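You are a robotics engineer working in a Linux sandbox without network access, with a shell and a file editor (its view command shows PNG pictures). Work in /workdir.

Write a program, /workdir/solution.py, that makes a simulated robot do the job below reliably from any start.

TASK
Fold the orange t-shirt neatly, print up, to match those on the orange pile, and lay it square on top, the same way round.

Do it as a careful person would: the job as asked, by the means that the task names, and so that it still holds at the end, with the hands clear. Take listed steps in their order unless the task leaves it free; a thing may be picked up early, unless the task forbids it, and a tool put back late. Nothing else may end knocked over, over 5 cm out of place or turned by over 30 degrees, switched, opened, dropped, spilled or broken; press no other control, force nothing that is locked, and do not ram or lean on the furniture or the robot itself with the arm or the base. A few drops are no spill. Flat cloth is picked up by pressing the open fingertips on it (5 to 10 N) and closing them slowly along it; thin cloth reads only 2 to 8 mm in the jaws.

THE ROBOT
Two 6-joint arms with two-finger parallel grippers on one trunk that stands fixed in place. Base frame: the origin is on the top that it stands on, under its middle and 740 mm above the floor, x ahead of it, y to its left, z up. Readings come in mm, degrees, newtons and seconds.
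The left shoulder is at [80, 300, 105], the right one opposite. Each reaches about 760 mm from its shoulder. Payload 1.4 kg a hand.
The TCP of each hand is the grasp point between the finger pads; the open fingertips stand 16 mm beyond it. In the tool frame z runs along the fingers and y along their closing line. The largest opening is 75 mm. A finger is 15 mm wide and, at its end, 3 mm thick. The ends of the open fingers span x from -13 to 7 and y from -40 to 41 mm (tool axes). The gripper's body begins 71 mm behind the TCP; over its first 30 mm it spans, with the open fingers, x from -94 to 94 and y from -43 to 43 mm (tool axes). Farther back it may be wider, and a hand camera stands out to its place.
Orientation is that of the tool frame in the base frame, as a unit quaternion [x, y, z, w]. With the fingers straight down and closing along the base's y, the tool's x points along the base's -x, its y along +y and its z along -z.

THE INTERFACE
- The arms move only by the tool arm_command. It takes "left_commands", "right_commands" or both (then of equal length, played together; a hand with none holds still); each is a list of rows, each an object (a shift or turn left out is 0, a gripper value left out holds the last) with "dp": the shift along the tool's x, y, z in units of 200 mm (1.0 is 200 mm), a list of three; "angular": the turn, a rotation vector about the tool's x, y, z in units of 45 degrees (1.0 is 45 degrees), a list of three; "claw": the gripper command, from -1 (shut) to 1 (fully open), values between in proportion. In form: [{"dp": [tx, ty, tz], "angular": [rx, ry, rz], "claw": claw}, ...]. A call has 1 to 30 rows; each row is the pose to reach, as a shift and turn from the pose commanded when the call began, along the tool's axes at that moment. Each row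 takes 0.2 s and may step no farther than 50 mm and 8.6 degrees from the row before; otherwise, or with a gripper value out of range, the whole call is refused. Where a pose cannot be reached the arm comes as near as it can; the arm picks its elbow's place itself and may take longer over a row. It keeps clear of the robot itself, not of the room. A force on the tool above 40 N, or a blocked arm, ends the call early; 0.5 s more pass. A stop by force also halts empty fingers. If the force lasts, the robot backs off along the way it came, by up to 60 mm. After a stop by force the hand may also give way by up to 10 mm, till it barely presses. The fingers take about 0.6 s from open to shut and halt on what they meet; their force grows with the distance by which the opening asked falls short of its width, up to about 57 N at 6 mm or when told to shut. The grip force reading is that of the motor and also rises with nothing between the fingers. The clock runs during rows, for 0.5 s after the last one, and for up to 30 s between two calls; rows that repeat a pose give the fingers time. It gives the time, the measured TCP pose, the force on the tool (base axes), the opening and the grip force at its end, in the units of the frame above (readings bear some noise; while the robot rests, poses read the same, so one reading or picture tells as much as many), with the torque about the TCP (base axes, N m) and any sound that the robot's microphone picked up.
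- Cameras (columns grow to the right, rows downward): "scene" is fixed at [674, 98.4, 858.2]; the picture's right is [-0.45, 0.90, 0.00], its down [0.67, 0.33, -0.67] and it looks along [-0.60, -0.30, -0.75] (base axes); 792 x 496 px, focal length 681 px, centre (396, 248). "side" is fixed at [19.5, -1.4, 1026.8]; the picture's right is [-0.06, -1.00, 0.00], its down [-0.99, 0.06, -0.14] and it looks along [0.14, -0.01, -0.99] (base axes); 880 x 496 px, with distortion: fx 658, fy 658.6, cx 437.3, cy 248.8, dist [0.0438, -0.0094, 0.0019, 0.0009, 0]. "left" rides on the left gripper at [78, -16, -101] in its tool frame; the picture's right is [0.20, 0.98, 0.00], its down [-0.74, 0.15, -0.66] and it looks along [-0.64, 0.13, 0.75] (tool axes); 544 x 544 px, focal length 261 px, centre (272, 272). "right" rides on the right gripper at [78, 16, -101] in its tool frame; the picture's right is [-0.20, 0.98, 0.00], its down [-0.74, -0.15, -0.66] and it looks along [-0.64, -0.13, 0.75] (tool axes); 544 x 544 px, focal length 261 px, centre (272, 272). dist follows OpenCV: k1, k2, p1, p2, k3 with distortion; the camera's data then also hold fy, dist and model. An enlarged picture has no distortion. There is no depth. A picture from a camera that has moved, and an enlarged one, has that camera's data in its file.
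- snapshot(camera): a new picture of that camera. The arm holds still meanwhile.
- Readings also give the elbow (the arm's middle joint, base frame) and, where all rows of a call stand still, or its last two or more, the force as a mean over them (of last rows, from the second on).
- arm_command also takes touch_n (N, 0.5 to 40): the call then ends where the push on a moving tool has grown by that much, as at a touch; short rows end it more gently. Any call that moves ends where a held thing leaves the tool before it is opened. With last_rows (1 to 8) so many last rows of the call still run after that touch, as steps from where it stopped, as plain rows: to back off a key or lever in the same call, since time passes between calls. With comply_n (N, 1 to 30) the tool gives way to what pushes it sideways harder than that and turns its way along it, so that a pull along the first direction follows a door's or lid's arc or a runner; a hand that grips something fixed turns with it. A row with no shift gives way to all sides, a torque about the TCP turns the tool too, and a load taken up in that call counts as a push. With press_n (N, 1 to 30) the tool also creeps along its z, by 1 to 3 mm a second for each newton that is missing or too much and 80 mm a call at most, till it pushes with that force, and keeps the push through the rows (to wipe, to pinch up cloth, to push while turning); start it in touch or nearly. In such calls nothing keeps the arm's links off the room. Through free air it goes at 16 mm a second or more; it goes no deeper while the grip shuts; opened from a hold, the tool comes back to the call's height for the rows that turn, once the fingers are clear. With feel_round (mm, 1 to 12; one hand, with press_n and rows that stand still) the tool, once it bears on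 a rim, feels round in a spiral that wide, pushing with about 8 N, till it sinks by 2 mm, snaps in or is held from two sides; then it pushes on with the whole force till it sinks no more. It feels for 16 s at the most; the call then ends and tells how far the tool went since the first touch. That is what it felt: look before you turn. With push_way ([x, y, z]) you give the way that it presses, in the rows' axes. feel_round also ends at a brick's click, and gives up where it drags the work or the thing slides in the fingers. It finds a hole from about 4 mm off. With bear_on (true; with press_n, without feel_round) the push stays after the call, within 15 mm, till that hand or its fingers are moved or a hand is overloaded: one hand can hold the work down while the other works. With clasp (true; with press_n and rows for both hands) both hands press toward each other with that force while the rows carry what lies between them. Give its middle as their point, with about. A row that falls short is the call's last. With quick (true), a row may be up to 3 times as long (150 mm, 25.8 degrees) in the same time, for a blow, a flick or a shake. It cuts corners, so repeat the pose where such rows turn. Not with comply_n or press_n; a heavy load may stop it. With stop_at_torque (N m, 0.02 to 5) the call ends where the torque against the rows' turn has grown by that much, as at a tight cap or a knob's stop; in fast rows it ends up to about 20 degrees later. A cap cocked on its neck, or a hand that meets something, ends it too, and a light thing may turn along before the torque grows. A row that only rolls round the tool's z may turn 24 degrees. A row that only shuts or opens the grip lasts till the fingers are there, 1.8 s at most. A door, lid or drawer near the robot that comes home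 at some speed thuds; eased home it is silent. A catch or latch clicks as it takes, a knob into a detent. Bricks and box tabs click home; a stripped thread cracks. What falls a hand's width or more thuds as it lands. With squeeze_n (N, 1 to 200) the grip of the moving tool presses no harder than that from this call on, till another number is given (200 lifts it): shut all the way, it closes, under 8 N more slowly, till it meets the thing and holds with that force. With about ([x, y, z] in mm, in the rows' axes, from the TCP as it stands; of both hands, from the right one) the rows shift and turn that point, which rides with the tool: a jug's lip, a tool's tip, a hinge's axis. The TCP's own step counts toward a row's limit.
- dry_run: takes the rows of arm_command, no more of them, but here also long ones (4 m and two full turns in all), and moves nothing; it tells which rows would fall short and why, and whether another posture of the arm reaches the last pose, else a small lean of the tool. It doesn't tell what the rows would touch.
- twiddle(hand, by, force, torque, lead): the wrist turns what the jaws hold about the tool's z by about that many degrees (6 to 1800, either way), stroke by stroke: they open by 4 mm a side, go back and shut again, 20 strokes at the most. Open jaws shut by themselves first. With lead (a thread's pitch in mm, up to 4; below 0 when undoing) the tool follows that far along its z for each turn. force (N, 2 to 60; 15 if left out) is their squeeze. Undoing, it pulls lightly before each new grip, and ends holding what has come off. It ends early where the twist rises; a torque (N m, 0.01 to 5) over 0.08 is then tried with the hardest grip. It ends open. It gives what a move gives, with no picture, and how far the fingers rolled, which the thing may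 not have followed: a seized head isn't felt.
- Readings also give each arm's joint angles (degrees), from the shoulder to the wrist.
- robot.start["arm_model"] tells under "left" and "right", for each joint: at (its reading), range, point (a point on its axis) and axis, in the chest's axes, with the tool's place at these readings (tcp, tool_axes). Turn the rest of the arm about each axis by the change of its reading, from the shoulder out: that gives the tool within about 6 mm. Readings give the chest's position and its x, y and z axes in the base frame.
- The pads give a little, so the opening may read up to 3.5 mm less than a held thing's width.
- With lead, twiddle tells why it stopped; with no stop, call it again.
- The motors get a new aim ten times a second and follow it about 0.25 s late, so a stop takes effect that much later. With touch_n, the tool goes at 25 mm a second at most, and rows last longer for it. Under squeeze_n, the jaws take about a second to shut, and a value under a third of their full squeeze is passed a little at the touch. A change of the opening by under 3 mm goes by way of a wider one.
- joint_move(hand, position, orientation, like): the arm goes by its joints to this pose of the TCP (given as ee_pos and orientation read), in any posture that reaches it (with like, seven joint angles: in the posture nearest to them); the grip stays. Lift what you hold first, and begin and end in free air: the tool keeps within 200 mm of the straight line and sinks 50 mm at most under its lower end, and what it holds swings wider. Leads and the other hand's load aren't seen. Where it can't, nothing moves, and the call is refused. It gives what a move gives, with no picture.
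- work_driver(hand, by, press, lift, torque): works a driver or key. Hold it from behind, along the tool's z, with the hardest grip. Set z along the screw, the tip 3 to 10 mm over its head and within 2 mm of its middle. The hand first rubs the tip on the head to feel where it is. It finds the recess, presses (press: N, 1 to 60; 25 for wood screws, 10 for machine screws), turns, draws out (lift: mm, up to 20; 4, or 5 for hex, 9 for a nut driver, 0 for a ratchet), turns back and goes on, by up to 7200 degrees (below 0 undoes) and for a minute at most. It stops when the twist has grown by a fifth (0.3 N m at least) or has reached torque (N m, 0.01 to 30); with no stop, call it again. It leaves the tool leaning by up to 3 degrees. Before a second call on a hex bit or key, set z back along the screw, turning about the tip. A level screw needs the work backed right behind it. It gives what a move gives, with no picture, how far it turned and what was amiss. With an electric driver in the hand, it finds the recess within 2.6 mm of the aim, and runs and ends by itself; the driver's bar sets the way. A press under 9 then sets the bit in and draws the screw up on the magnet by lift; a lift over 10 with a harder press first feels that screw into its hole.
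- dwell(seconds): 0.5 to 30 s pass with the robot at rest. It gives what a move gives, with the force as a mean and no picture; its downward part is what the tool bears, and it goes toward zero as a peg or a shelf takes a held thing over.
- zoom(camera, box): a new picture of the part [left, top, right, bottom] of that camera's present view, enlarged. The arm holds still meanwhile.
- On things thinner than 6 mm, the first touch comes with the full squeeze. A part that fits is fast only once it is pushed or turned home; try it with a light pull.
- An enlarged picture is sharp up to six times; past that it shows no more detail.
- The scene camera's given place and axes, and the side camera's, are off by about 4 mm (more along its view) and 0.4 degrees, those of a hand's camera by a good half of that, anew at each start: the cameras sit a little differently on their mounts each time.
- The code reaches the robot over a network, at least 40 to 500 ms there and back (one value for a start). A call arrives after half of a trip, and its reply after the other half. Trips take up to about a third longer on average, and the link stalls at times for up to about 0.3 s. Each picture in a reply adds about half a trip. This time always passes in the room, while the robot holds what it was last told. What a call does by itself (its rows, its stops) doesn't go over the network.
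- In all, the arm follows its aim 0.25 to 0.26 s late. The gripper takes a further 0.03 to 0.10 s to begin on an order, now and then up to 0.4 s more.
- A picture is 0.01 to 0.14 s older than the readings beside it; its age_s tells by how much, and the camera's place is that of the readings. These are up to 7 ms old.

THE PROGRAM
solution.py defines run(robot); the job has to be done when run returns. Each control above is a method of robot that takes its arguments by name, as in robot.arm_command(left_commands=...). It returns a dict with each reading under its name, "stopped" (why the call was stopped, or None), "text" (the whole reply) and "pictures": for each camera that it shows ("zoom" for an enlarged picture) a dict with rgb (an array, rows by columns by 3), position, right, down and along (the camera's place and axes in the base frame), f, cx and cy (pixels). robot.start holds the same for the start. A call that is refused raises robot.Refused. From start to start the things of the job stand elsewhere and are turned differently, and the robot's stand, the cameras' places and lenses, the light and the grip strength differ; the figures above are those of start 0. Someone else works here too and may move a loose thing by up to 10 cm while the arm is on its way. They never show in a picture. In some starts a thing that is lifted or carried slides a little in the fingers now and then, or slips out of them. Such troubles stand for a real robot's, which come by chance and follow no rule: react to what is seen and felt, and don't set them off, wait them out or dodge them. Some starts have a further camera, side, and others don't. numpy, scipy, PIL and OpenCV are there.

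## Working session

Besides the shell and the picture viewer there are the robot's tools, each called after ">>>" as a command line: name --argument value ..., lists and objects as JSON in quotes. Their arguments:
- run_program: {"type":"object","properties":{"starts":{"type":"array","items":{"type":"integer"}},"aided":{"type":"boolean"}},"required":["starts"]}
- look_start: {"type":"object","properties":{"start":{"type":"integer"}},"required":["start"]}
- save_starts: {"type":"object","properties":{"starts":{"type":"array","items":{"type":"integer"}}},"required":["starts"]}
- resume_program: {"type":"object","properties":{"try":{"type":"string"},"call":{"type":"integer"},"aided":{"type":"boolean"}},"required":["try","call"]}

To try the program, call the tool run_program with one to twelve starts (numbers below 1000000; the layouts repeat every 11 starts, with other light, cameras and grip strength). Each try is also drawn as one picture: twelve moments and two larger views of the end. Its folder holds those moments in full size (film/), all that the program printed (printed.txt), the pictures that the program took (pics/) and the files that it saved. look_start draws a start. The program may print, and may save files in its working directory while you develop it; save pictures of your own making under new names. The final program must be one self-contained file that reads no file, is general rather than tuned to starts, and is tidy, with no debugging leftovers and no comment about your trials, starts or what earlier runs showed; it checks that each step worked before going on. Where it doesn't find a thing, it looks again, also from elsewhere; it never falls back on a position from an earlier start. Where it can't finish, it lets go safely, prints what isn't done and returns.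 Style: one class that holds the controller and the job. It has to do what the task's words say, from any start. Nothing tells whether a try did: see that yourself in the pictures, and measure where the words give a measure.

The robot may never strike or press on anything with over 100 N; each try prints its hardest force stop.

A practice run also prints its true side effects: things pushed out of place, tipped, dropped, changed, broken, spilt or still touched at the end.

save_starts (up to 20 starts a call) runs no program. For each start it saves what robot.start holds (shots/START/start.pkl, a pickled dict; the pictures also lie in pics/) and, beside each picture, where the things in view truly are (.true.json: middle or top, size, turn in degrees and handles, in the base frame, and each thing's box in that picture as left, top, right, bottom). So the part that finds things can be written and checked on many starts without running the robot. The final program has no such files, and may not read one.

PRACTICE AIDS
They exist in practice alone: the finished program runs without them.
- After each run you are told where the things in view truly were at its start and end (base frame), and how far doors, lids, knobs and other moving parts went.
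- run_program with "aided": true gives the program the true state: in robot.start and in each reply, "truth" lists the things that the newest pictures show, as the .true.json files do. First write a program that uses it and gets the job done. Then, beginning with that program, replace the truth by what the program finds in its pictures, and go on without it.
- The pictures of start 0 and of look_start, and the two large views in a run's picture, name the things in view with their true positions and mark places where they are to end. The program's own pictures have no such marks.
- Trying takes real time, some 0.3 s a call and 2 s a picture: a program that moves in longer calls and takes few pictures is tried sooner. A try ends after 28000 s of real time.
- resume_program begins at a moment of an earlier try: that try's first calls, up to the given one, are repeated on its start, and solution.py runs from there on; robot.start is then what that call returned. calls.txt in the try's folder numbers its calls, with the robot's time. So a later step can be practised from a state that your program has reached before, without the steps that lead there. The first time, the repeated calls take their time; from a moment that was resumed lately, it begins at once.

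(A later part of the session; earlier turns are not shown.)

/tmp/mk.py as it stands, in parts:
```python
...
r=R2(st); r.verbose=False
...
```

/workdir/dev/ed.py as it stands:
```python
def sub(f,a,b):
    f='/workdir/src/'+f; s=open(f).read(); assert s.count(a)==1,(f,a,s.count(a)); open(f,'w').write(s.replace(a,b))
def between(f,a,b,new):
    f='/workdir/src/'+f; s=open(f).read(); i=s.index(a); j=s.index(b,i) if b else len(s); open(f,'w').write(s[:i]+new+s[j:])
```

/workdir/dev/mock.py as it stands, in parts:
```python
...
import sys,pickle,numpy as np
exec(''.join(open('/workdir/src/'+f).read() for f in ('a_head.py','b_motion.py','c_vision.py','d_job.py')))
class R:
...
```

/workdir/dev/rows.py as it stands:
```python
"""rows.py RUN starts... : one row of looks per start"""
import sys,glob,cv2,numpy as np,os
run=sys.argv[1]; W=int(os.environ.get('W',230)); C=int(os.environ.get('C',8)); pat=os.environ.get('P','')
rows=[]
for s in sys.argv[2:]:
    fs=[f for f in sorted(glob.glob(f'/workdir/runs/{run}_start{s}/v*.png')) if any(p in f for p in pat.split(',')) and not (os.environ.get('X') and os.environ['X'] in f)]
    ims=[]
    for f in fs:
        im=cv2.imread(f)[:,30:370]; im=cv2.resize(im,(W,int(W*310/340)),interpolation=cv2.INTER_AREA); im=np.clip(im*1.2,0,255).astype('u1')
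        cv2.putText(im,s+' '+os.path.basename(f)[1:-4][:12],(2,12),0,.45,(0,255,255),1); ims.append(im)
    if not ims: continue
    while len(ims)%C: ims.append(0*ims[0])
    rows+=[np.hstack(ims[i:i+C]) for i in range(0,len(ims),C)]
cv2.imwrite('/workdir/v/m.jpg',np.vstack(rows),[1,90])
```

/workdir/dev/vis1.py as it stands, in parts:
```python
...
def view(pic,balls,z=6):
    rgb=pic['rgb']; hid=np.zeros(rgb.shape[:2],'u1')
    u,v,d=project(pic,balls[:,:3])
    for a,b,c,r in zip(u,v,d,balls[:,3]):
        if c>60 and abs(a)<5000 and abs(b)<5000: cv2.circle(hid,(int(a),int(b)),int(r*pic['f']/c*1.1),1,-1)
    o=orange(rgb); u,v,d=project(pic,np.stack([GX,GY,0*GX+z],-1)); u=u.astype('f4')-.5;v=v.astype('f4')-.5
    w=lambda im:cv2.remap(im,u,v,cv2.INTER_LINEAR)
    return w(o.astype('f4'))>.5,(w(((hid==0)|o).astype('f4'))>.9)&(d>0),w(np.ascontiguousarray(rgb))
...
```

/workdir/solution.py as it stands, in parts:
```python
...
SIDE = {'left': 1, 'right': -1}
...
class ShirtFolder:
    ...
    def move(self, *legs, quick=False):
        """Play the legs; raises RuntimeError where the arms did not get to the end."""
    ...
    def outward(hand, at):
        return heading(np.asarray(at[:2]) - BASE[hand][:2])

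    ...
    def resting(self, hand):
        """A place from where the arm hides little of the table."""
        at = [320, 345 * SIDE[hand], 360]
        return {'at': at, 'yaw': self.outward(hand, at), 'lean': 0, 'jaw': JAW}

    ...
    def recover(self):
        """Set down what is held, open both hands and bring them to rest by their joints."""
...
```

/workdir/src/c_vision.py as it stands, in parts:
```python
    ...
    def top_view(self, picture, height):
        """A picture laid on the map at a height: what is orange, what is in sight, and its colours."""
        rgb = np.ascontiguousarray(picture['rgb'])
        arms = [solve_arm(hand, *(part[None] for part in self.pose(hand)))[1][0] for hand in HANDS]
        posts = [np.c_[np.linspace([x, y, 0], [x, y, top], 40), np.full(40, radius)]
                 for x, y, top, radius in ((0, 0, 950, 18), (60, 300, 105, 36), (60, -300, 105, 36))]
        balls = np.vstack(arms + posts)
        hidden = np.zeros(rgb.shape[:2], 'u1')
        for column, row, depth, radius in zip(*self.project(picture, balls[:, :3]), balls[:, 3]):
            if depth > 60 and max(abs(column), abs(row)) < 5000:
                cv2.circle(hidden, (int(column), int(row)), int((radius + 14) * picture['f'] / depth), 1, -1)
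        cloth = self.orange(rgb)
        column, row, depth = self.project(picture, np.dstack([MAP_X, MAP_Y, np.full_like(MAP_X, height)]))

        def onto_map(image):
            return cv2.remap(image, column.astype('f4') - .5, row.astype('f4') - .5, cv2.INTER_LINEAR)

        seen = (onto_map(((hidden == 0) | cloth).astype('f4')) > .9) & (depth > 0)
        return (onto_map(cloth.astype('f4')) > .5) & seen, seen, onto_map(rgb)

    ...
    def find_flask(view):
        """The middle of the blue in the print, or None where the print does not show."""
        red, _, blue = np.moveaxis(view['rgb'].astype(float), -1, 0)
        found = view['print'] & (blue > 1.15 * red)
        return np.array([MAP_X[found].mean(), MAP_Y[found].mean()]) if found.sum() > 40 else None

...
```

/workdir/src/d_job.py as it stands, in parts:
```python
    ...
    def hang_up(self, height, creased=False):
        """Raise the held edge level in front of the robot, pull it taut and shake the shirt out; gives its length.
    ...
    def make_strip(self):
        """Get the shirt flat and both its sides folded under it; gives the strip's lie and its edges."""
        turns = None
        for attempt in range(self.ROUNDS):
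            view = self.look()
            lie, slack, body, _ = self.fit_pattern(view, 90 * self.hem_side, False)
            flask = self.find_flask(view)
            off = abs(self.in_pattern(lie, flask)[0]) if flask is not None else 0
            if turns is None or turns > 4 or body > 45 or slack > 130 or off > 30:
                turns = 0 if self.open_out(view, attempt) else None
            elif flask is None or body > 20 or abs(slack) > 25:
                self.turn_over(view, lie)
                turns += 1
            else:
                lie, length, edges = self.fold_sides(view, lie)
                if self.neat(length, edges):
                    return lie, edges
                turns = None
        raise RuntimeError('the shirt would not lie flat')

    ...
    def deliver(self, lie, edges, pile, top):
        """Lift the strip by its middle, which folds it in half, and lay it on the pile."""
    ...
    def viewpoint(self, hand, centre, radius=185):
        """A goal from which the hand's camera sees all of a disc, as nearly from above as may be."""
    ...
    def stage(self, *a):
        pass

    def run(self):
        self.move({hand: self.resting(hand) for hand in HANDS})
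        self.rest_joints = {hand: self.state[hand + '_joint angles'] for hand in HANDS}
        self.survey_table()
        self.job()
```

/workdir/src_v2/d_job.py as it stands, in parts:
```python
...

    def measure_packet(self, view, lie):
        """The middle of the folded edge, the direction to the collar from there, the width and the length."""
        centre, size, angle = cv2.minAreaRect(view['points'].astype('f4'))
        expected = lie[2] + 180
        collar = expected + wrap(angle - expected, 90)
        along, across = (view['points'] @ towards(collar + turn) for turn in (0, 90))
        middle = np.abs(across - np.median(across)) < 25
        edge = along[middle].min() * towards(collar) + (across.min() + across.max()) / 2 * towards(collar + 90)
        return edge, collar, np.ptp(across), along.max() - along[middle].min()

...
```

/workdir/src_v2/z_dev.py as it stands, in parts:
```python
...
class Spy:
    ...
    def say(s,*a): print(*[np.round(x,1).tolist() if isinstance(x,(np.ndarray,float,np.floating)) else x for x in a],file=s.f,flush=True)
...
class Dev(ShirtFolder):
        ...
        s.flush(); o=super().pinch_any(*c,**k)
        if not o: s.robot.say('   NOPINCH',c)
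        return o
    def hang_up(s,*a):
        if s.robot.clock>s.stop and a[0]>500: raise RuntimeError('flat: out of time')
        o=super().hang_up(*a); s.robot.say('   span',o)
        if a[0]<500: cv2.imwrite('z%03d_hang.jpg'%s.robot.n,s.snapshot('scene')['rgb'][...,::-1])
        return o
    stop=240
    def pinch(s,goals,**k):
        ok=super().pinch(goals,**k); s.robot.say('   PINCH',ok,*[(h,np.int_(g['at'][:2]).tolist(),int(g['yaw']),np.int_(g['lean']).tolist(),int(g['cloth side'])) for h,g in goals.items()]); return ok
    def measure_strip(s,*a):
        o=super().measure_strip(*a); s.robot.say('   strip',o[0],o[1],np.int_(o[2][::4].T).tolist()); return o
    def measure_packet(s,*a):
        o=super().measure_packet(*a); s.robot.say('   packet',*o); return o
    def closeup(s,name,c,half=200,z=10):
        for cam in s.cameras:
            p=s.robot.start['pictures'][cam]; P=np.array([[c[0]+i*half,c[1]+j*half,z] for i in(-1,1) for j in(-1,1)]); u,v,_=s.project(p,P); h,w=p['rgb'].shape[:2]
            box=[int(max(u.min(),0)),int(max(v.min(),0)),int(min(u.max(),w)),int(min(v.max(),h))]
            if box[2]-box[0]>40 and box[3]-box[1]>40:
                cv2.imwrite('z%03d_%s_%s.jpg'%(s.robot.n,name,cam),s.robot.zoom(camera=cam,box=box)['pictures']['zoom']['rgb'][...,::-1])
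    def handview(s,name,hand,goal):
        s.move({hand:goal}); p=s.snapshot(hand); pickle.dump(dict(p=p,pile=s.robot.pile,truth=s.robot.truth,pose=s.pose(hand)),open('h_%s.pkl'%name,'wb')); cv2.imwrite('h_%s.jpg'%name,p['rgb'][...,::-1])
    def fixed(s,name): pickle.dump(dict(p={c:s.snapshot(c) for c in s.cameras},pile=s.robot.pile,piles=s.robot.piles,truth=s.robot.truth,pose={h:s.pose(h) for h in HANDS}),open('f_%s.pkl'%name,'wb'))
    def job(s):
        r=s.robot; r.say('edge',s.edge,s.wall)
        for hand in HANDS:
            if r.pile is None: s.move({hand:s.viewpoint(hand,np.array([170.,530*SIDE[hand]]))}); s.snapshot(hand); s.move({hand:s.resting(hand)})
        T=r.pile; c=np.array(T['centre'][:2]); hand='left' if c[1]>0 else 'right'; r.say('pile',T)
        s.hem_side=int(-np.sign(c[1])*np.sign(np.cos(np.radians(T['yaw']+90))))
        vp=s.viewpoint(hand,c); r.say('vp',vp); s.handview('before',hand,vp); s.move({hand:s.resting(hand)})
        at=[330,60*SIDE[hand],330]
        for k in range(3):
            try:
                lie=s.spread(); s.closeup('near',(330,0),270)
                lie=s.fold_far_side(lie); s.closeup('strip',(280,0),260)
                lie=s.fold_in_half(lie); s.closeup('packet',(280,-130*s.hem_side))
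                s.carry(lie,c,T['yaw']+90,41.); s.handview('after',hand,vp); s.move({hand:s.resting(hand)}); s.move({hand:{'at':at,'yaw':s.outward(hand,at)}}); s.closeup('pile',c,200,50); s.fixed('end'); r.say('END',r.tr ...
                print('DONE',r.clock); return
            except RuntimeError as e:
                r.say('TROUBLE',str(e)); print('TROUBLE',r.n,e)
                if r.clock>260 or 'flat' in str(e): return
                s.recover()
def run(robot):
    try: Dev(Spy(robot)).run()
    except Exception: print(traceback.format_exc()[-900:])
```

View /workdir/v/m.jpg

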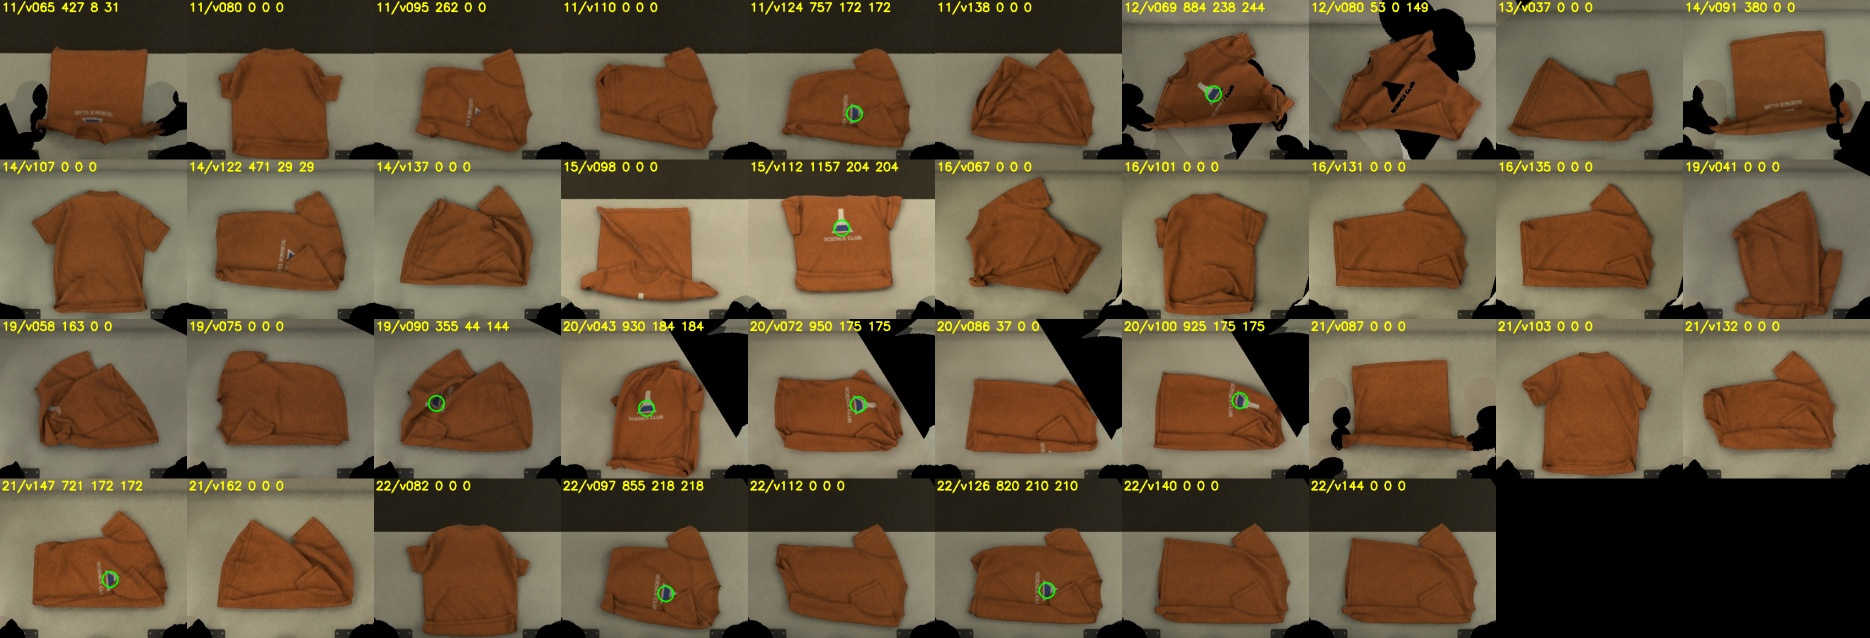

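```bash
cd /workdir; python3 - <<'E'
import sys; sys.path.insert(0,'dev')
from ed import *
sub('c_vision.py',"seen = (onto_map(((hidden == 0) | cloth).astype('f4')) > .9) & (depth > 0)","seen = (onto_map(((hidden == 0) | ndimage.binary_fill_holes(cloth)).astype('f4')) > .9) & (depth > 0)")
sub('c_vision.py',"if found.sum() > 40 else None","if found.sum() > 100 else None")
sub('d_job.py',"elif flask is None or body > 20","elif view['print'].sum() < 120 or body > 20")
sub('z_dev.py',"""    def hang_up(s,*a):
        if s.robot.clock>s.stop and a[0]>500: raise RuntimeError('flat: out of time')
        o=super().hang_up(*a); s.robot.say('   span',o)""","""    def hang_up(s,*a,**k):
        if s.robot.clock>s.stop and a[0]>500 or s.robot.clock>s.stop+110: raise RuntimeError('flat: out of time')
        o=super().hang_up(*a,**k); s.robot.say('   span',o)""")
sub('z_dev.py',",int(g['cloth side']))",")")
sub('z_dev.py',"def pinch(s,goals,**k):\n        ok=super().pinch(goals,**k)","def pinch(s,goals,*a):\n        ok=super().pinch(goals,*a)")
between('z_dev.py',"    def measure_packet","    def closeup","""    def stage(s,name,pose):
        s.robot.say('   stage',name,pose); s.closeup(name,pose,260 if name=='hang' else 210,150 if name=='hang' else 30); s.robot.say('   T',s.robot.truth)
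    def plan_delivery(s,*a):
        o=super().plan_delivery(*a); s.robot.say('   plan',o[0],o[1][0],o[1][-1]); return o
    def fold_sides(s,*a):
        o=super().fold_sides(*a); s.closeup('strip',(340,0),260); return o
    def neat(s,length,edges):
        o=super().neat(length,edges); s.robot.say('   neat',o); return o or (s.robot.clock>s.stop-30 and length>400 and np.ptp(edges,axis=1).mean()<290)
""")
between('z_dev.py',"        s.hem_side=int(","def run(robot)","""        s.pile_side=SIDE[hand]; s.hem_side=int(np.sign(c[1])*np.sign(np.cos(np.radians(T['yaw']+90)))); s.along=int(os.getcwd().split('start')[-1])%2; r.say('along',s.along,s.hem_side)
        vp=s.viewpoint(hand,c); r.say('vp',vp); s.handview('before',hand,vp); s.move({hand:s.resting(hand)})
        at=[330,60*SIDE[hand],330]
        for k in range(4):
            try:
                lie,edges=s.make_strip()
                s.deliver(lie,edges,np.r_[c,T['yaw']+90],41.); s.handview('after',hand,vp); s.move({hand:s.resting(hand)}); s.move({hand:{'at':at,'yaw':s.outward(hand,at)}}); s.closeup('pile',c,200,50); s.fixed('end'); r.say('END',r.truth)
                print('DONE',r.clock); return
            except RuntimeError as e:
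                r.say('TROUBLE',str(e)); print('TROUBLE',r.n,e)
                if r.clock>s.stop or 'flat' in str(e): return
                s.recover()
""")
sub('z_dev.py',"stop=240","stop=270")
E
cat src/{a_head,b_motion,c_vision,d_job,z_dev}.py > solution.py; mkdir -p /tmp/mk/x_start3; sed -i "s#os.chdir('/tmp/mk')#os.chdir('/tmp/mk/x_start3')#" /tmp/mk.py; python3 /tmp/mk.py 2>&1 | tail -20 | cut -c1-250; tail -5 /tmp/mk/x_start3/log.txt | cut -c1-200
```

```text
[{'name': 'orange t-shirt', 'centre': [195.0, -38.0, 30.0], 'corners': [[122.0, 73.0, 15.0], [166.0, -140.0, 13.0], [300.0, -95.0, 6.0], [214.0, 61.0, 9.0]], 'top_z': 88.0, 'own_corners': [[123.0, -3.0, 2.0], [179.0, -64.0, 4.0], [167.0, -120.0, 1.0]
TROUBLE 181 flat: out of time
#179 dry_run ['ok']
#180 hover/travel 13 t=312/6 r[176, -136, 69] F[0, 0, 0] w3.0 ['']
#181 pinch/pinch 15 t=316/6 r[176, -136, 64] F[0, 0, 0] w3.0 ['']
   PINCH True ('right', [176, -136], 61, [0, 0])
TROUBLE flat: out of time
```

>>> run_program --starts '[11,12,13,14,15,16,17,18,19,20,21,22]' --aided true

```text
start 11: the program ran to its end; ended at 421 s after 208 calls; force stops 0; side effects: club tee is still touched; picture: runs/013_start11/film.png
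truly, at the start (base frame, mm): orange t-shirt middle [146.0, 12.0, 30.0], its own corners (two of the hem, then the upper outer ends) [[224.0, -6.0, 2.0], [156.0, 41.0, 4.0], [154.0, 98.0, 1.0], [205.0, -75.0, 1.0]], the middle of its top edge [46.0, 32.0, 9.0], 18% lying open; folded orange t-shirt middle [205.0, 520.0, 31.0], turned 90.0 degrees; folded orange t-shirt middle [196.0, 516.0, 10.0], turned 88.0 degrees
truly, at the end (base frame, mm): orange t-shirt middle [321.0, 2.0, 12.0], its own corners (two of the hem, then the upper outer ends) [[258.0, -220.0, 19.0], [344.0, -221.0, 44.0], [465.0, 99.0, -68.0], [364.0, 98.0, 47.0]], the middle of its top edge [355.0, 210.0, 2.0], 54% lying open; folded orange t-shirt middle [196.0, 516.0, 10.0], turned 88.0 degrees; folded orange t-shirt middle [205.0, 520.0, 31.0], turned 90.0 degrees
TROUBLE 208 flat: out of time

start 12: the program ran to its end; ended at 122 s after 64 calls; force stops 0; side effects: none; picture: runs/013_start12/film.png
truly, at the start (base frame, mm): orange t-shirt middle [162.0, -102.0, 30.0], its own corners (two of the hem, then the upper outer ends) [[82.0, -91.0, 2.0], [154.0, -132.0, 4.0], [160.0, -189.0, 1.0], [96.0, -20.0, 1.0]], the middle of its top edge [263.0, -115.0, 9.0], 18% lying open; folded orange t-shirt middle [112.0, -540.0, 10.0], turned -63.0 degrees; folded orange t-shirt middle [106.0, -549.0, 31.0], turned -60.0 degrees
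truly, at the end (base frame, mm): orange t-shirt middle [312.0, 36.0, 9.0], its own corners (two of the hem, then the upper outer ends) [[128.0, -64.0, 17.0], [117.0, 172.0, 13.0], [359.0, 234.0, 1.0], [429.0, -145.0, 14.0]], the middle of its top edge [518.0, 30.0, 4.0], 70% lying open
TROUBLE 61 a move ended early (stopped in row 4 (right hand): the arm was blocked (forearm on the other arm); the commanded pose is now the measured one)
 self.job()
    ~~~~~~~~^^
  File "solution.py", line 1055, in job
    s.recover()
    ~~~~~~~~~^^
  File "solution.py", line 276, in recover
    self.state = self.robot.joint_move(hand=hand, position=rest['at'], like=self.rest_joints[hand],
                 ~~~~~~~~~~~~~~~~~~~~~^^^^^^^^^^^^^^^^^^^^^^^^^^^^^^^^^^^^^^^^^^^^^^^^^^^^^^^^^^^^^
                                       orientation=Rotation.from_matrix(axes).as_quat().tolist())
                                       ^^^^^^^^^^^^^^^^^^^^^^^^^^^^^^^^^^^^^^^^^^^^^^^^^^^^^^^^^^
  File "solution.py", line 978, in call
    r=getattr(s.r,name)(**k); s.n+=1; s.note(r); s.clock=r.get('clock') or s.clock
           ~~~~~~~~~~~~^^
Refused: it found no way there; nothing moved

start 13: the program ran to its end; ended at 279 s after 140 calls; force stops 0; side effects: club tee is still touched; picture: runs/013_start13/film.png
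truly, at the start (base frame, mm): orange t-shirt middle [183.0, -132.0, 30.0], its own corners (two of the hem, then the upper outer ends) [[120.0, -82.0, 2.0], [161.0, -153.0, 4.0], [137.0, -205.0, 1.0], [168.0, -28.0, 1.0]], the middle of its top edge [264.0, -194.0, 9.0], 18% lying open; folded orange t-shirt middle [134.0, -554.0, 10.0], turned -89.0 degrees; folded orange t-shirt middle [123.0, -561.0, 31.0], turned -87.0 degrees
truly, at the end (base frame, mm): orange t-shirt middle [219.0, -44.0, 21.0], its own corners (two of the hem, then the upper outer ends) [[204.0, 230.0, 42.0], [248.0, -55.0, 33.0], [300.0, -161.0, 37.0], [319.0, -56.0, 7.0]], the middle of its top edge [166.0, -228.0, 17.0], 25% lying open; folded orange t-shirt middle [134.0, -554.0, 10.0], turned -89.0 degrees; folded orange t-shirt middle [123.0, -561.0, 31.0], turned -87.0 degrees
TROUBLE 140 flat: out of time

start 14: the program ran to its end; ended at 369 s after 179 calls; force stops 0; side effects: none; picture: runs/013_start14/film.png
truly, at the start (base frame, mm): orange t-shirt middle [195.0, -38.0, 30.0], its own corners (two of the hem, then the upper outer ends) [[123.0, -3.0, 2.0], [179.0, -64.0, 4.0], [167.0, -120.0, 1.0], [158.0, 60.0, 1.0]], the middle of its top edge [288.0, -81.0, 9.0], 17% lying open; folded orange t-shirt middle [202.0, -584.0, 10.0], turned -105.0 degrees; folded orange t-shirt middle [192.0, -582.0, 31.0], turned -103.0 degrees
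truly, at the end (base frame, mm): orange t-shirt middle [242.0, -554.0, 20.0], its own corners (two of the hem, then the upper outer ends) [[334.0, -489.0, 2.0], [195.0, -680.0, 5.0], [259.0, -712.0, 1.0], [313.0, -533.0, 3.0]], the middle of its top edge [352.0, -490.0, 4.0], 36% lying open
DONE 368.6

start 15: the program ran to its end; ended at 277 s after 134 calls; force stops 0; side effects: club tee is still touched; picture: runs/013_start15/film.png
truly, at the start (base frame, mm): orange t-shirt middle [198.0, 67.0, 30.0], its own corners (two of the hem, then the upper outer ends) [[278.0, 77.0, 2.0], [198.0, 98.0, 4.0], [178.0, 151.0, 1.0], [282.0, 4.0, 1.0]], the middle of its top edge [97.0, 53.0, 9.0], 17% lying open; folded orange t-shirt middle [271.0, 509.0, 31.0], turned 92.0 degrees; folded orange t-shirt middle [263.0, 504.0, 10.0], turned 89.0 degrees; flash card pack middle [319.0, -685.0, 9.0], turned 97.0 degrees
truly, at the end (base frame, mm): orange t-shirt middle [194.0, 35.0, 19.0], its own corners (two of the hem, then the upper outer ends) [[414.0, -76.0, 41.0], [355.0, 84.0, 2.0], [88.0, 88.0, 1.0], [153.0, -151.0, 1.0]], the middle of its top edge [105.0, 112.0, 21.0], 41% lying open; folded orange t-shirt middle [263.0, 504.0, 10.0], turned 89.0 degrees; folded orange t-shirt middle [271.0, 509.0, 31.0], turned 92.0 degrees
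TROUBLE 134 flat: out of time

start 16: the program ran to its end; ended at 397 s after 167 calls; force stops 1, the hardest at 53 N; side effects: none; picture: runs/013_start16/film.png
truly, at the start (base frame, mm): orange t-shirt middle [221.0, -67.0, 30.0], its own corners (two of the hem, then the upper outer ends) [[142.0, -79.0, 2.0], [222.0, -98.0, 4.0], [244.0, -150.0, 1.0], [135.0, -7.0, 1.0]], the middle of its top edge [322.0, -50.0, 9.0], 18% lying open; folded orange t-shirt middle [193.0, -545.0, 10.0], turned -62.0 degrees; folded orange t-shirt middle [187.0, -554.0, 31.0], turned -59.0 degrees
truly, at the end (base frame, mm): orange t-shirt middle [356.0, 7.0, 9.0], its own corners (two of the hem, then the upper outer ends) [[319.0, -247.0, 2.0], [438.0, -202.0, 5.0], [290.0, 108.0, 6.0], [378.0, 66.0, 9.0]], the middle of its top edge [292.0, 204.0, 2.0], 49% lying open
TROUBLE 73 a move ended early (stopped in row 8 (left hand): the held thing left the tool; the commanded pose is now the measured one)
TROUBLE 82 a move ended early (stopped in row 8 (left hand): the held thing left the tool; the commanded pose is now the measured one)
TROUBLE 167 a move ended early (stopped in row 11 (right hand): the force on the tool passed its limit at 53 N (the readings are from after the stop) (hand on the other arm); the commanded pose is now the measured one)

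start 17: the program ran to its end; ended at 371 s after 165 calls; force stops 0; side effects: none; picture: runs/013_start17/film.png
truly, at the start (base frame, mm): orange t-shirt middle [213.0, -55.0, 30.0], its own corners (two of the hem, then the upper outer ends) [[132.0, -50.0, 2.0], [207.0, -85.0, 4.0], [218.0, -141.0, 1.0], [141.0, 22.0, 1.0]], the middle of its top edge [315.0, -59.0, 9.0], 18% lying open; folded orange t-shirt middle [217.0, -523.0, 10.0], turned -77.0 degrees; folded orange t-shirt middle [207.0, -536.0, 31.0], turned -74.0 degrees
truly, at the end (base frame, mm): orange t-shirt middle [202.0, -485.0, 40.0], its own corners (two of the hem, then the upper outer ends) [[237.0, -347.0, 8.0], [295.0, -539.0, 38.0], [273.0, -480.0, 45.0], [242.0, -439.0, 22.0]], the middle of its top edge [302.0, -440.0, 2.0], 30% lying open
DONE 369.0

start 18: the program ran to its end; ended at 260 s after 124 calls; force stops 0; side effects: none; picture: runs/013_start18/film.png
truly, at the start (base frame, mm): orange t-shirt middle [207.0, -116.0, 30.0], its own corners (two of the hem, then the upper outer ends) [[134.0, -82.0, 2.0], [191.0, -142.0, 4.0], [180.0, -198.0, 1.0], [169.0, -19.0, 1.0]], the middle of its top edge [301.0, -158.0, 9.0], 18% lying open; folded orange t-shirt middle [248.0, -518.0, 10.0], turned -93.0 degrees; folded orange t-shirt middle [240.0, -520.0, 31.0], turned -91.0 degrees
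truly, at the end (base frame, mm): orange t-shirt middle [263.0, -506.0, 23.0], its own corners (two of the hem, then the upper outer ends) [[356.0, -430.0, 4.0], [302.0, -634.0, 10.0], [349.0, -530.0, 3.0], [314.0, -531.0, 1.0]], the middle of its top edge [385.0, -464.0, 2.0], 29% lying open
DONE 258.5

start 19: the program ran to its end; ended at 302 s after 140 calls; force stops 0; side effects: none; picture: runs/013_start19/film.png
truly, at the start (base frame, mm): orange t-shirt middle [135.0, -49.0, 30.0], its own corners (two of the hem, then the upper outer ends) [[72.0, 1.0, 2.0], [113.0, -70.0, 4.0], [89.0, -122.0, 1.0], [120.0, 55.0, 1.0]], the middle of its top edge [216.0, -111.0, 9.0], 18% lying open; folded orange t-shirt middle [186.0, -492.0, 10.0], turned -76.0 degrees; folded orange t-shirt middle [176.0, -505.0, 31.0], turned -73.0 degrees
truly, at the end (base frame, mm): orange t-shirt middle [196.0, -470.0, 42.0], its own corners (two of the hem, then the upper outer ends) [[162.0, -365.0, 1.0], [283.0, -501.0, 19.0], [275.0, -492.0, 23.0], [210.0, -326.0, 1.0]], the middle of its top edge [323.0, -412.0, 2.0], 35% lying open
DONE 300.3

start 20: the program ran to its end; ended at 285 s after 142 calls; force stops 0; side effects: club tee is still touched; picture: runs/013_start20/film.png
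truly, at the start (base frame, mm): orange t-shirt middle [231.0, -126.0, 30.0], its own corners (two of the hem, then the upper outer ends) [[152.0, -138.0, 2.0], [232.0, -157.0, 4.0], [254.0, -209.0, 1.0], [145.0, -66.0, 1.0]], the middle of its top edge [332.0, -109.0, 9.0], 18% lying open; folded orange t-shirt middle [121.0, -565.0, 10.0], turned -113.0 degrees; folded orange t-shirt middle [111.0, -567.0, 31.0], turned -110.0 degrees
truly, at the end (base frame, mm): orange t-shirt middle [277.0, 10.0, 14.0], its own corners (two of the hem, then the upper outer ends) [[447.0, 176.0, 39.0], [479.0, -122.0, 50.0], [226.0, -256.0, 2.0], [256.0, 263.0, 3.0]], the middle of its top edge [243.0, 9.0, 6.0], 53% lying open
TROUBLE 99 a move ended early (stopped in row 8 (right hand): the held thing left the tool; the commanded pose is now the measured one)
TROUBLE 142 flat: out of time

start 21: the program ran to its end; ended at 349 s after 179 calls; force stops 0; side effects: club tee is still touched; picture: runs/013_start21/film.png
truly, at the start (base frame, mm): orange t-shirt middle [189.0, -148.0, 30.0], its own corners (two of the hem, then the upper outer ends) [[115.0, -117.0, 2.0], [174.0, -175.0, 4.0], [165.0, -232.0, 1.0], [147.0, -52.0, 1.0]], the middle of its top edge [284.0, -187.0, 9.0], 18% lying open; folded orange t-shirt middle [186.0, -527.0, 10.0], turned -62.0 degrees; folded orange t-shirt middle [180.0, -536.0, 31.0], turned -60.0 degrees
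truly, at the end (base frame, mm): orange t-shirt middle [312.0, 87.0, 25.0], its own corners (two of the hem, then the upper outer ends) [[251.0, -12.0, 6.0], [376.0, -142.0, 33.0], [328.0, 46.0, 4.0], [283.0, 199.0, 14.0]], the middle of its top edge [294.0, 205.0, 1.0], 31% lying open; folded orange t-shirt middle [186.0, -527.0, 10.0], turned -62.0 degrees; folded orange t-shirt middle [180.0, -536.0, 31.0], turned -60.0 degrees
TROUBLE 179 flat: out of time

start 22: the program ran to its end; ended at 281 s after 130 calls; force stops 0; side effects: club tee is still touched; picture: runs/013_start22/film.png
truly, at the start (base frame, mm): orange t-shirt middle [146.0, 12.0, 30.0], its own corners (two of the hem, then the upper outer ends) [[224.0, -6.0, 2.0], [156.0, 41.0, 4.0], [154.0, 98.0, 1.0], [205.0, -75.0, 1.0]], the middle of its top edge [46.0, 32.0, 9.0], 18% lying open; folded orange t-shirt middle [196.0, 516.0, 10.0], turned 88.0 degrees
truly, at the end (base frame, mm): orange t-shirt middle [240.0, -35.0, 17.0], its own corners (two of the hem, then the upper outer ends) [[208.0, -179.0, 20.0], [326.0, -144.0, 11.0], [209.0, 174.0, 20.0], [410.0, -99.0, 57.0]], the middle of its top edge [277.0, 132.0, 2.0], 36% lying open
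TROUBLE 130 flat: out of time
```

```bash
cd /workdir; C=12 W=160 python3 dev/rows.py 013 11 12 13 14 15 16; cp v/m.jpg v/m1.jpg; C=12 W=160 python3 dev/rows.py 013 17 18 19 20 21 22; cp v/m.jpg v/m2.jpg; ls runs/013_start18
```

```text
calls.txt
f_end.pkl
film
film.png
h_after.jpg
h_after.pkl
h_before.jpg
h_before.pkl
log.txt
pics
printed.txt
solution.py
v008_make_strip.pkl
v008_make_strip.png
v016_take_ends.pkl
v016_take_ends.png
v025_open_out.pkl
v025_open_out.png
v039_open_out.pkl
v039_open_out.png
v052_open_out.pkl
v052_open_out.png
v070_make_strip.pkl
v070_make_strip.png
v085_make_strip.pkl
v085_make_strip.png
v100_fold_sides.pkl
v100_fold_sides.png
z063_hang.jpg
z078_hang.jpg
z093_hang.jpg
z100_strip_side.jpg
z101_strip_scene.jpg
z106_hang_side.jpg
z107_hang_scene.jpg
z112_laid_side.jpg
z113_laid_scene.jpg
z120_pile_side.jpg
z121_pile_scene.jpg
```

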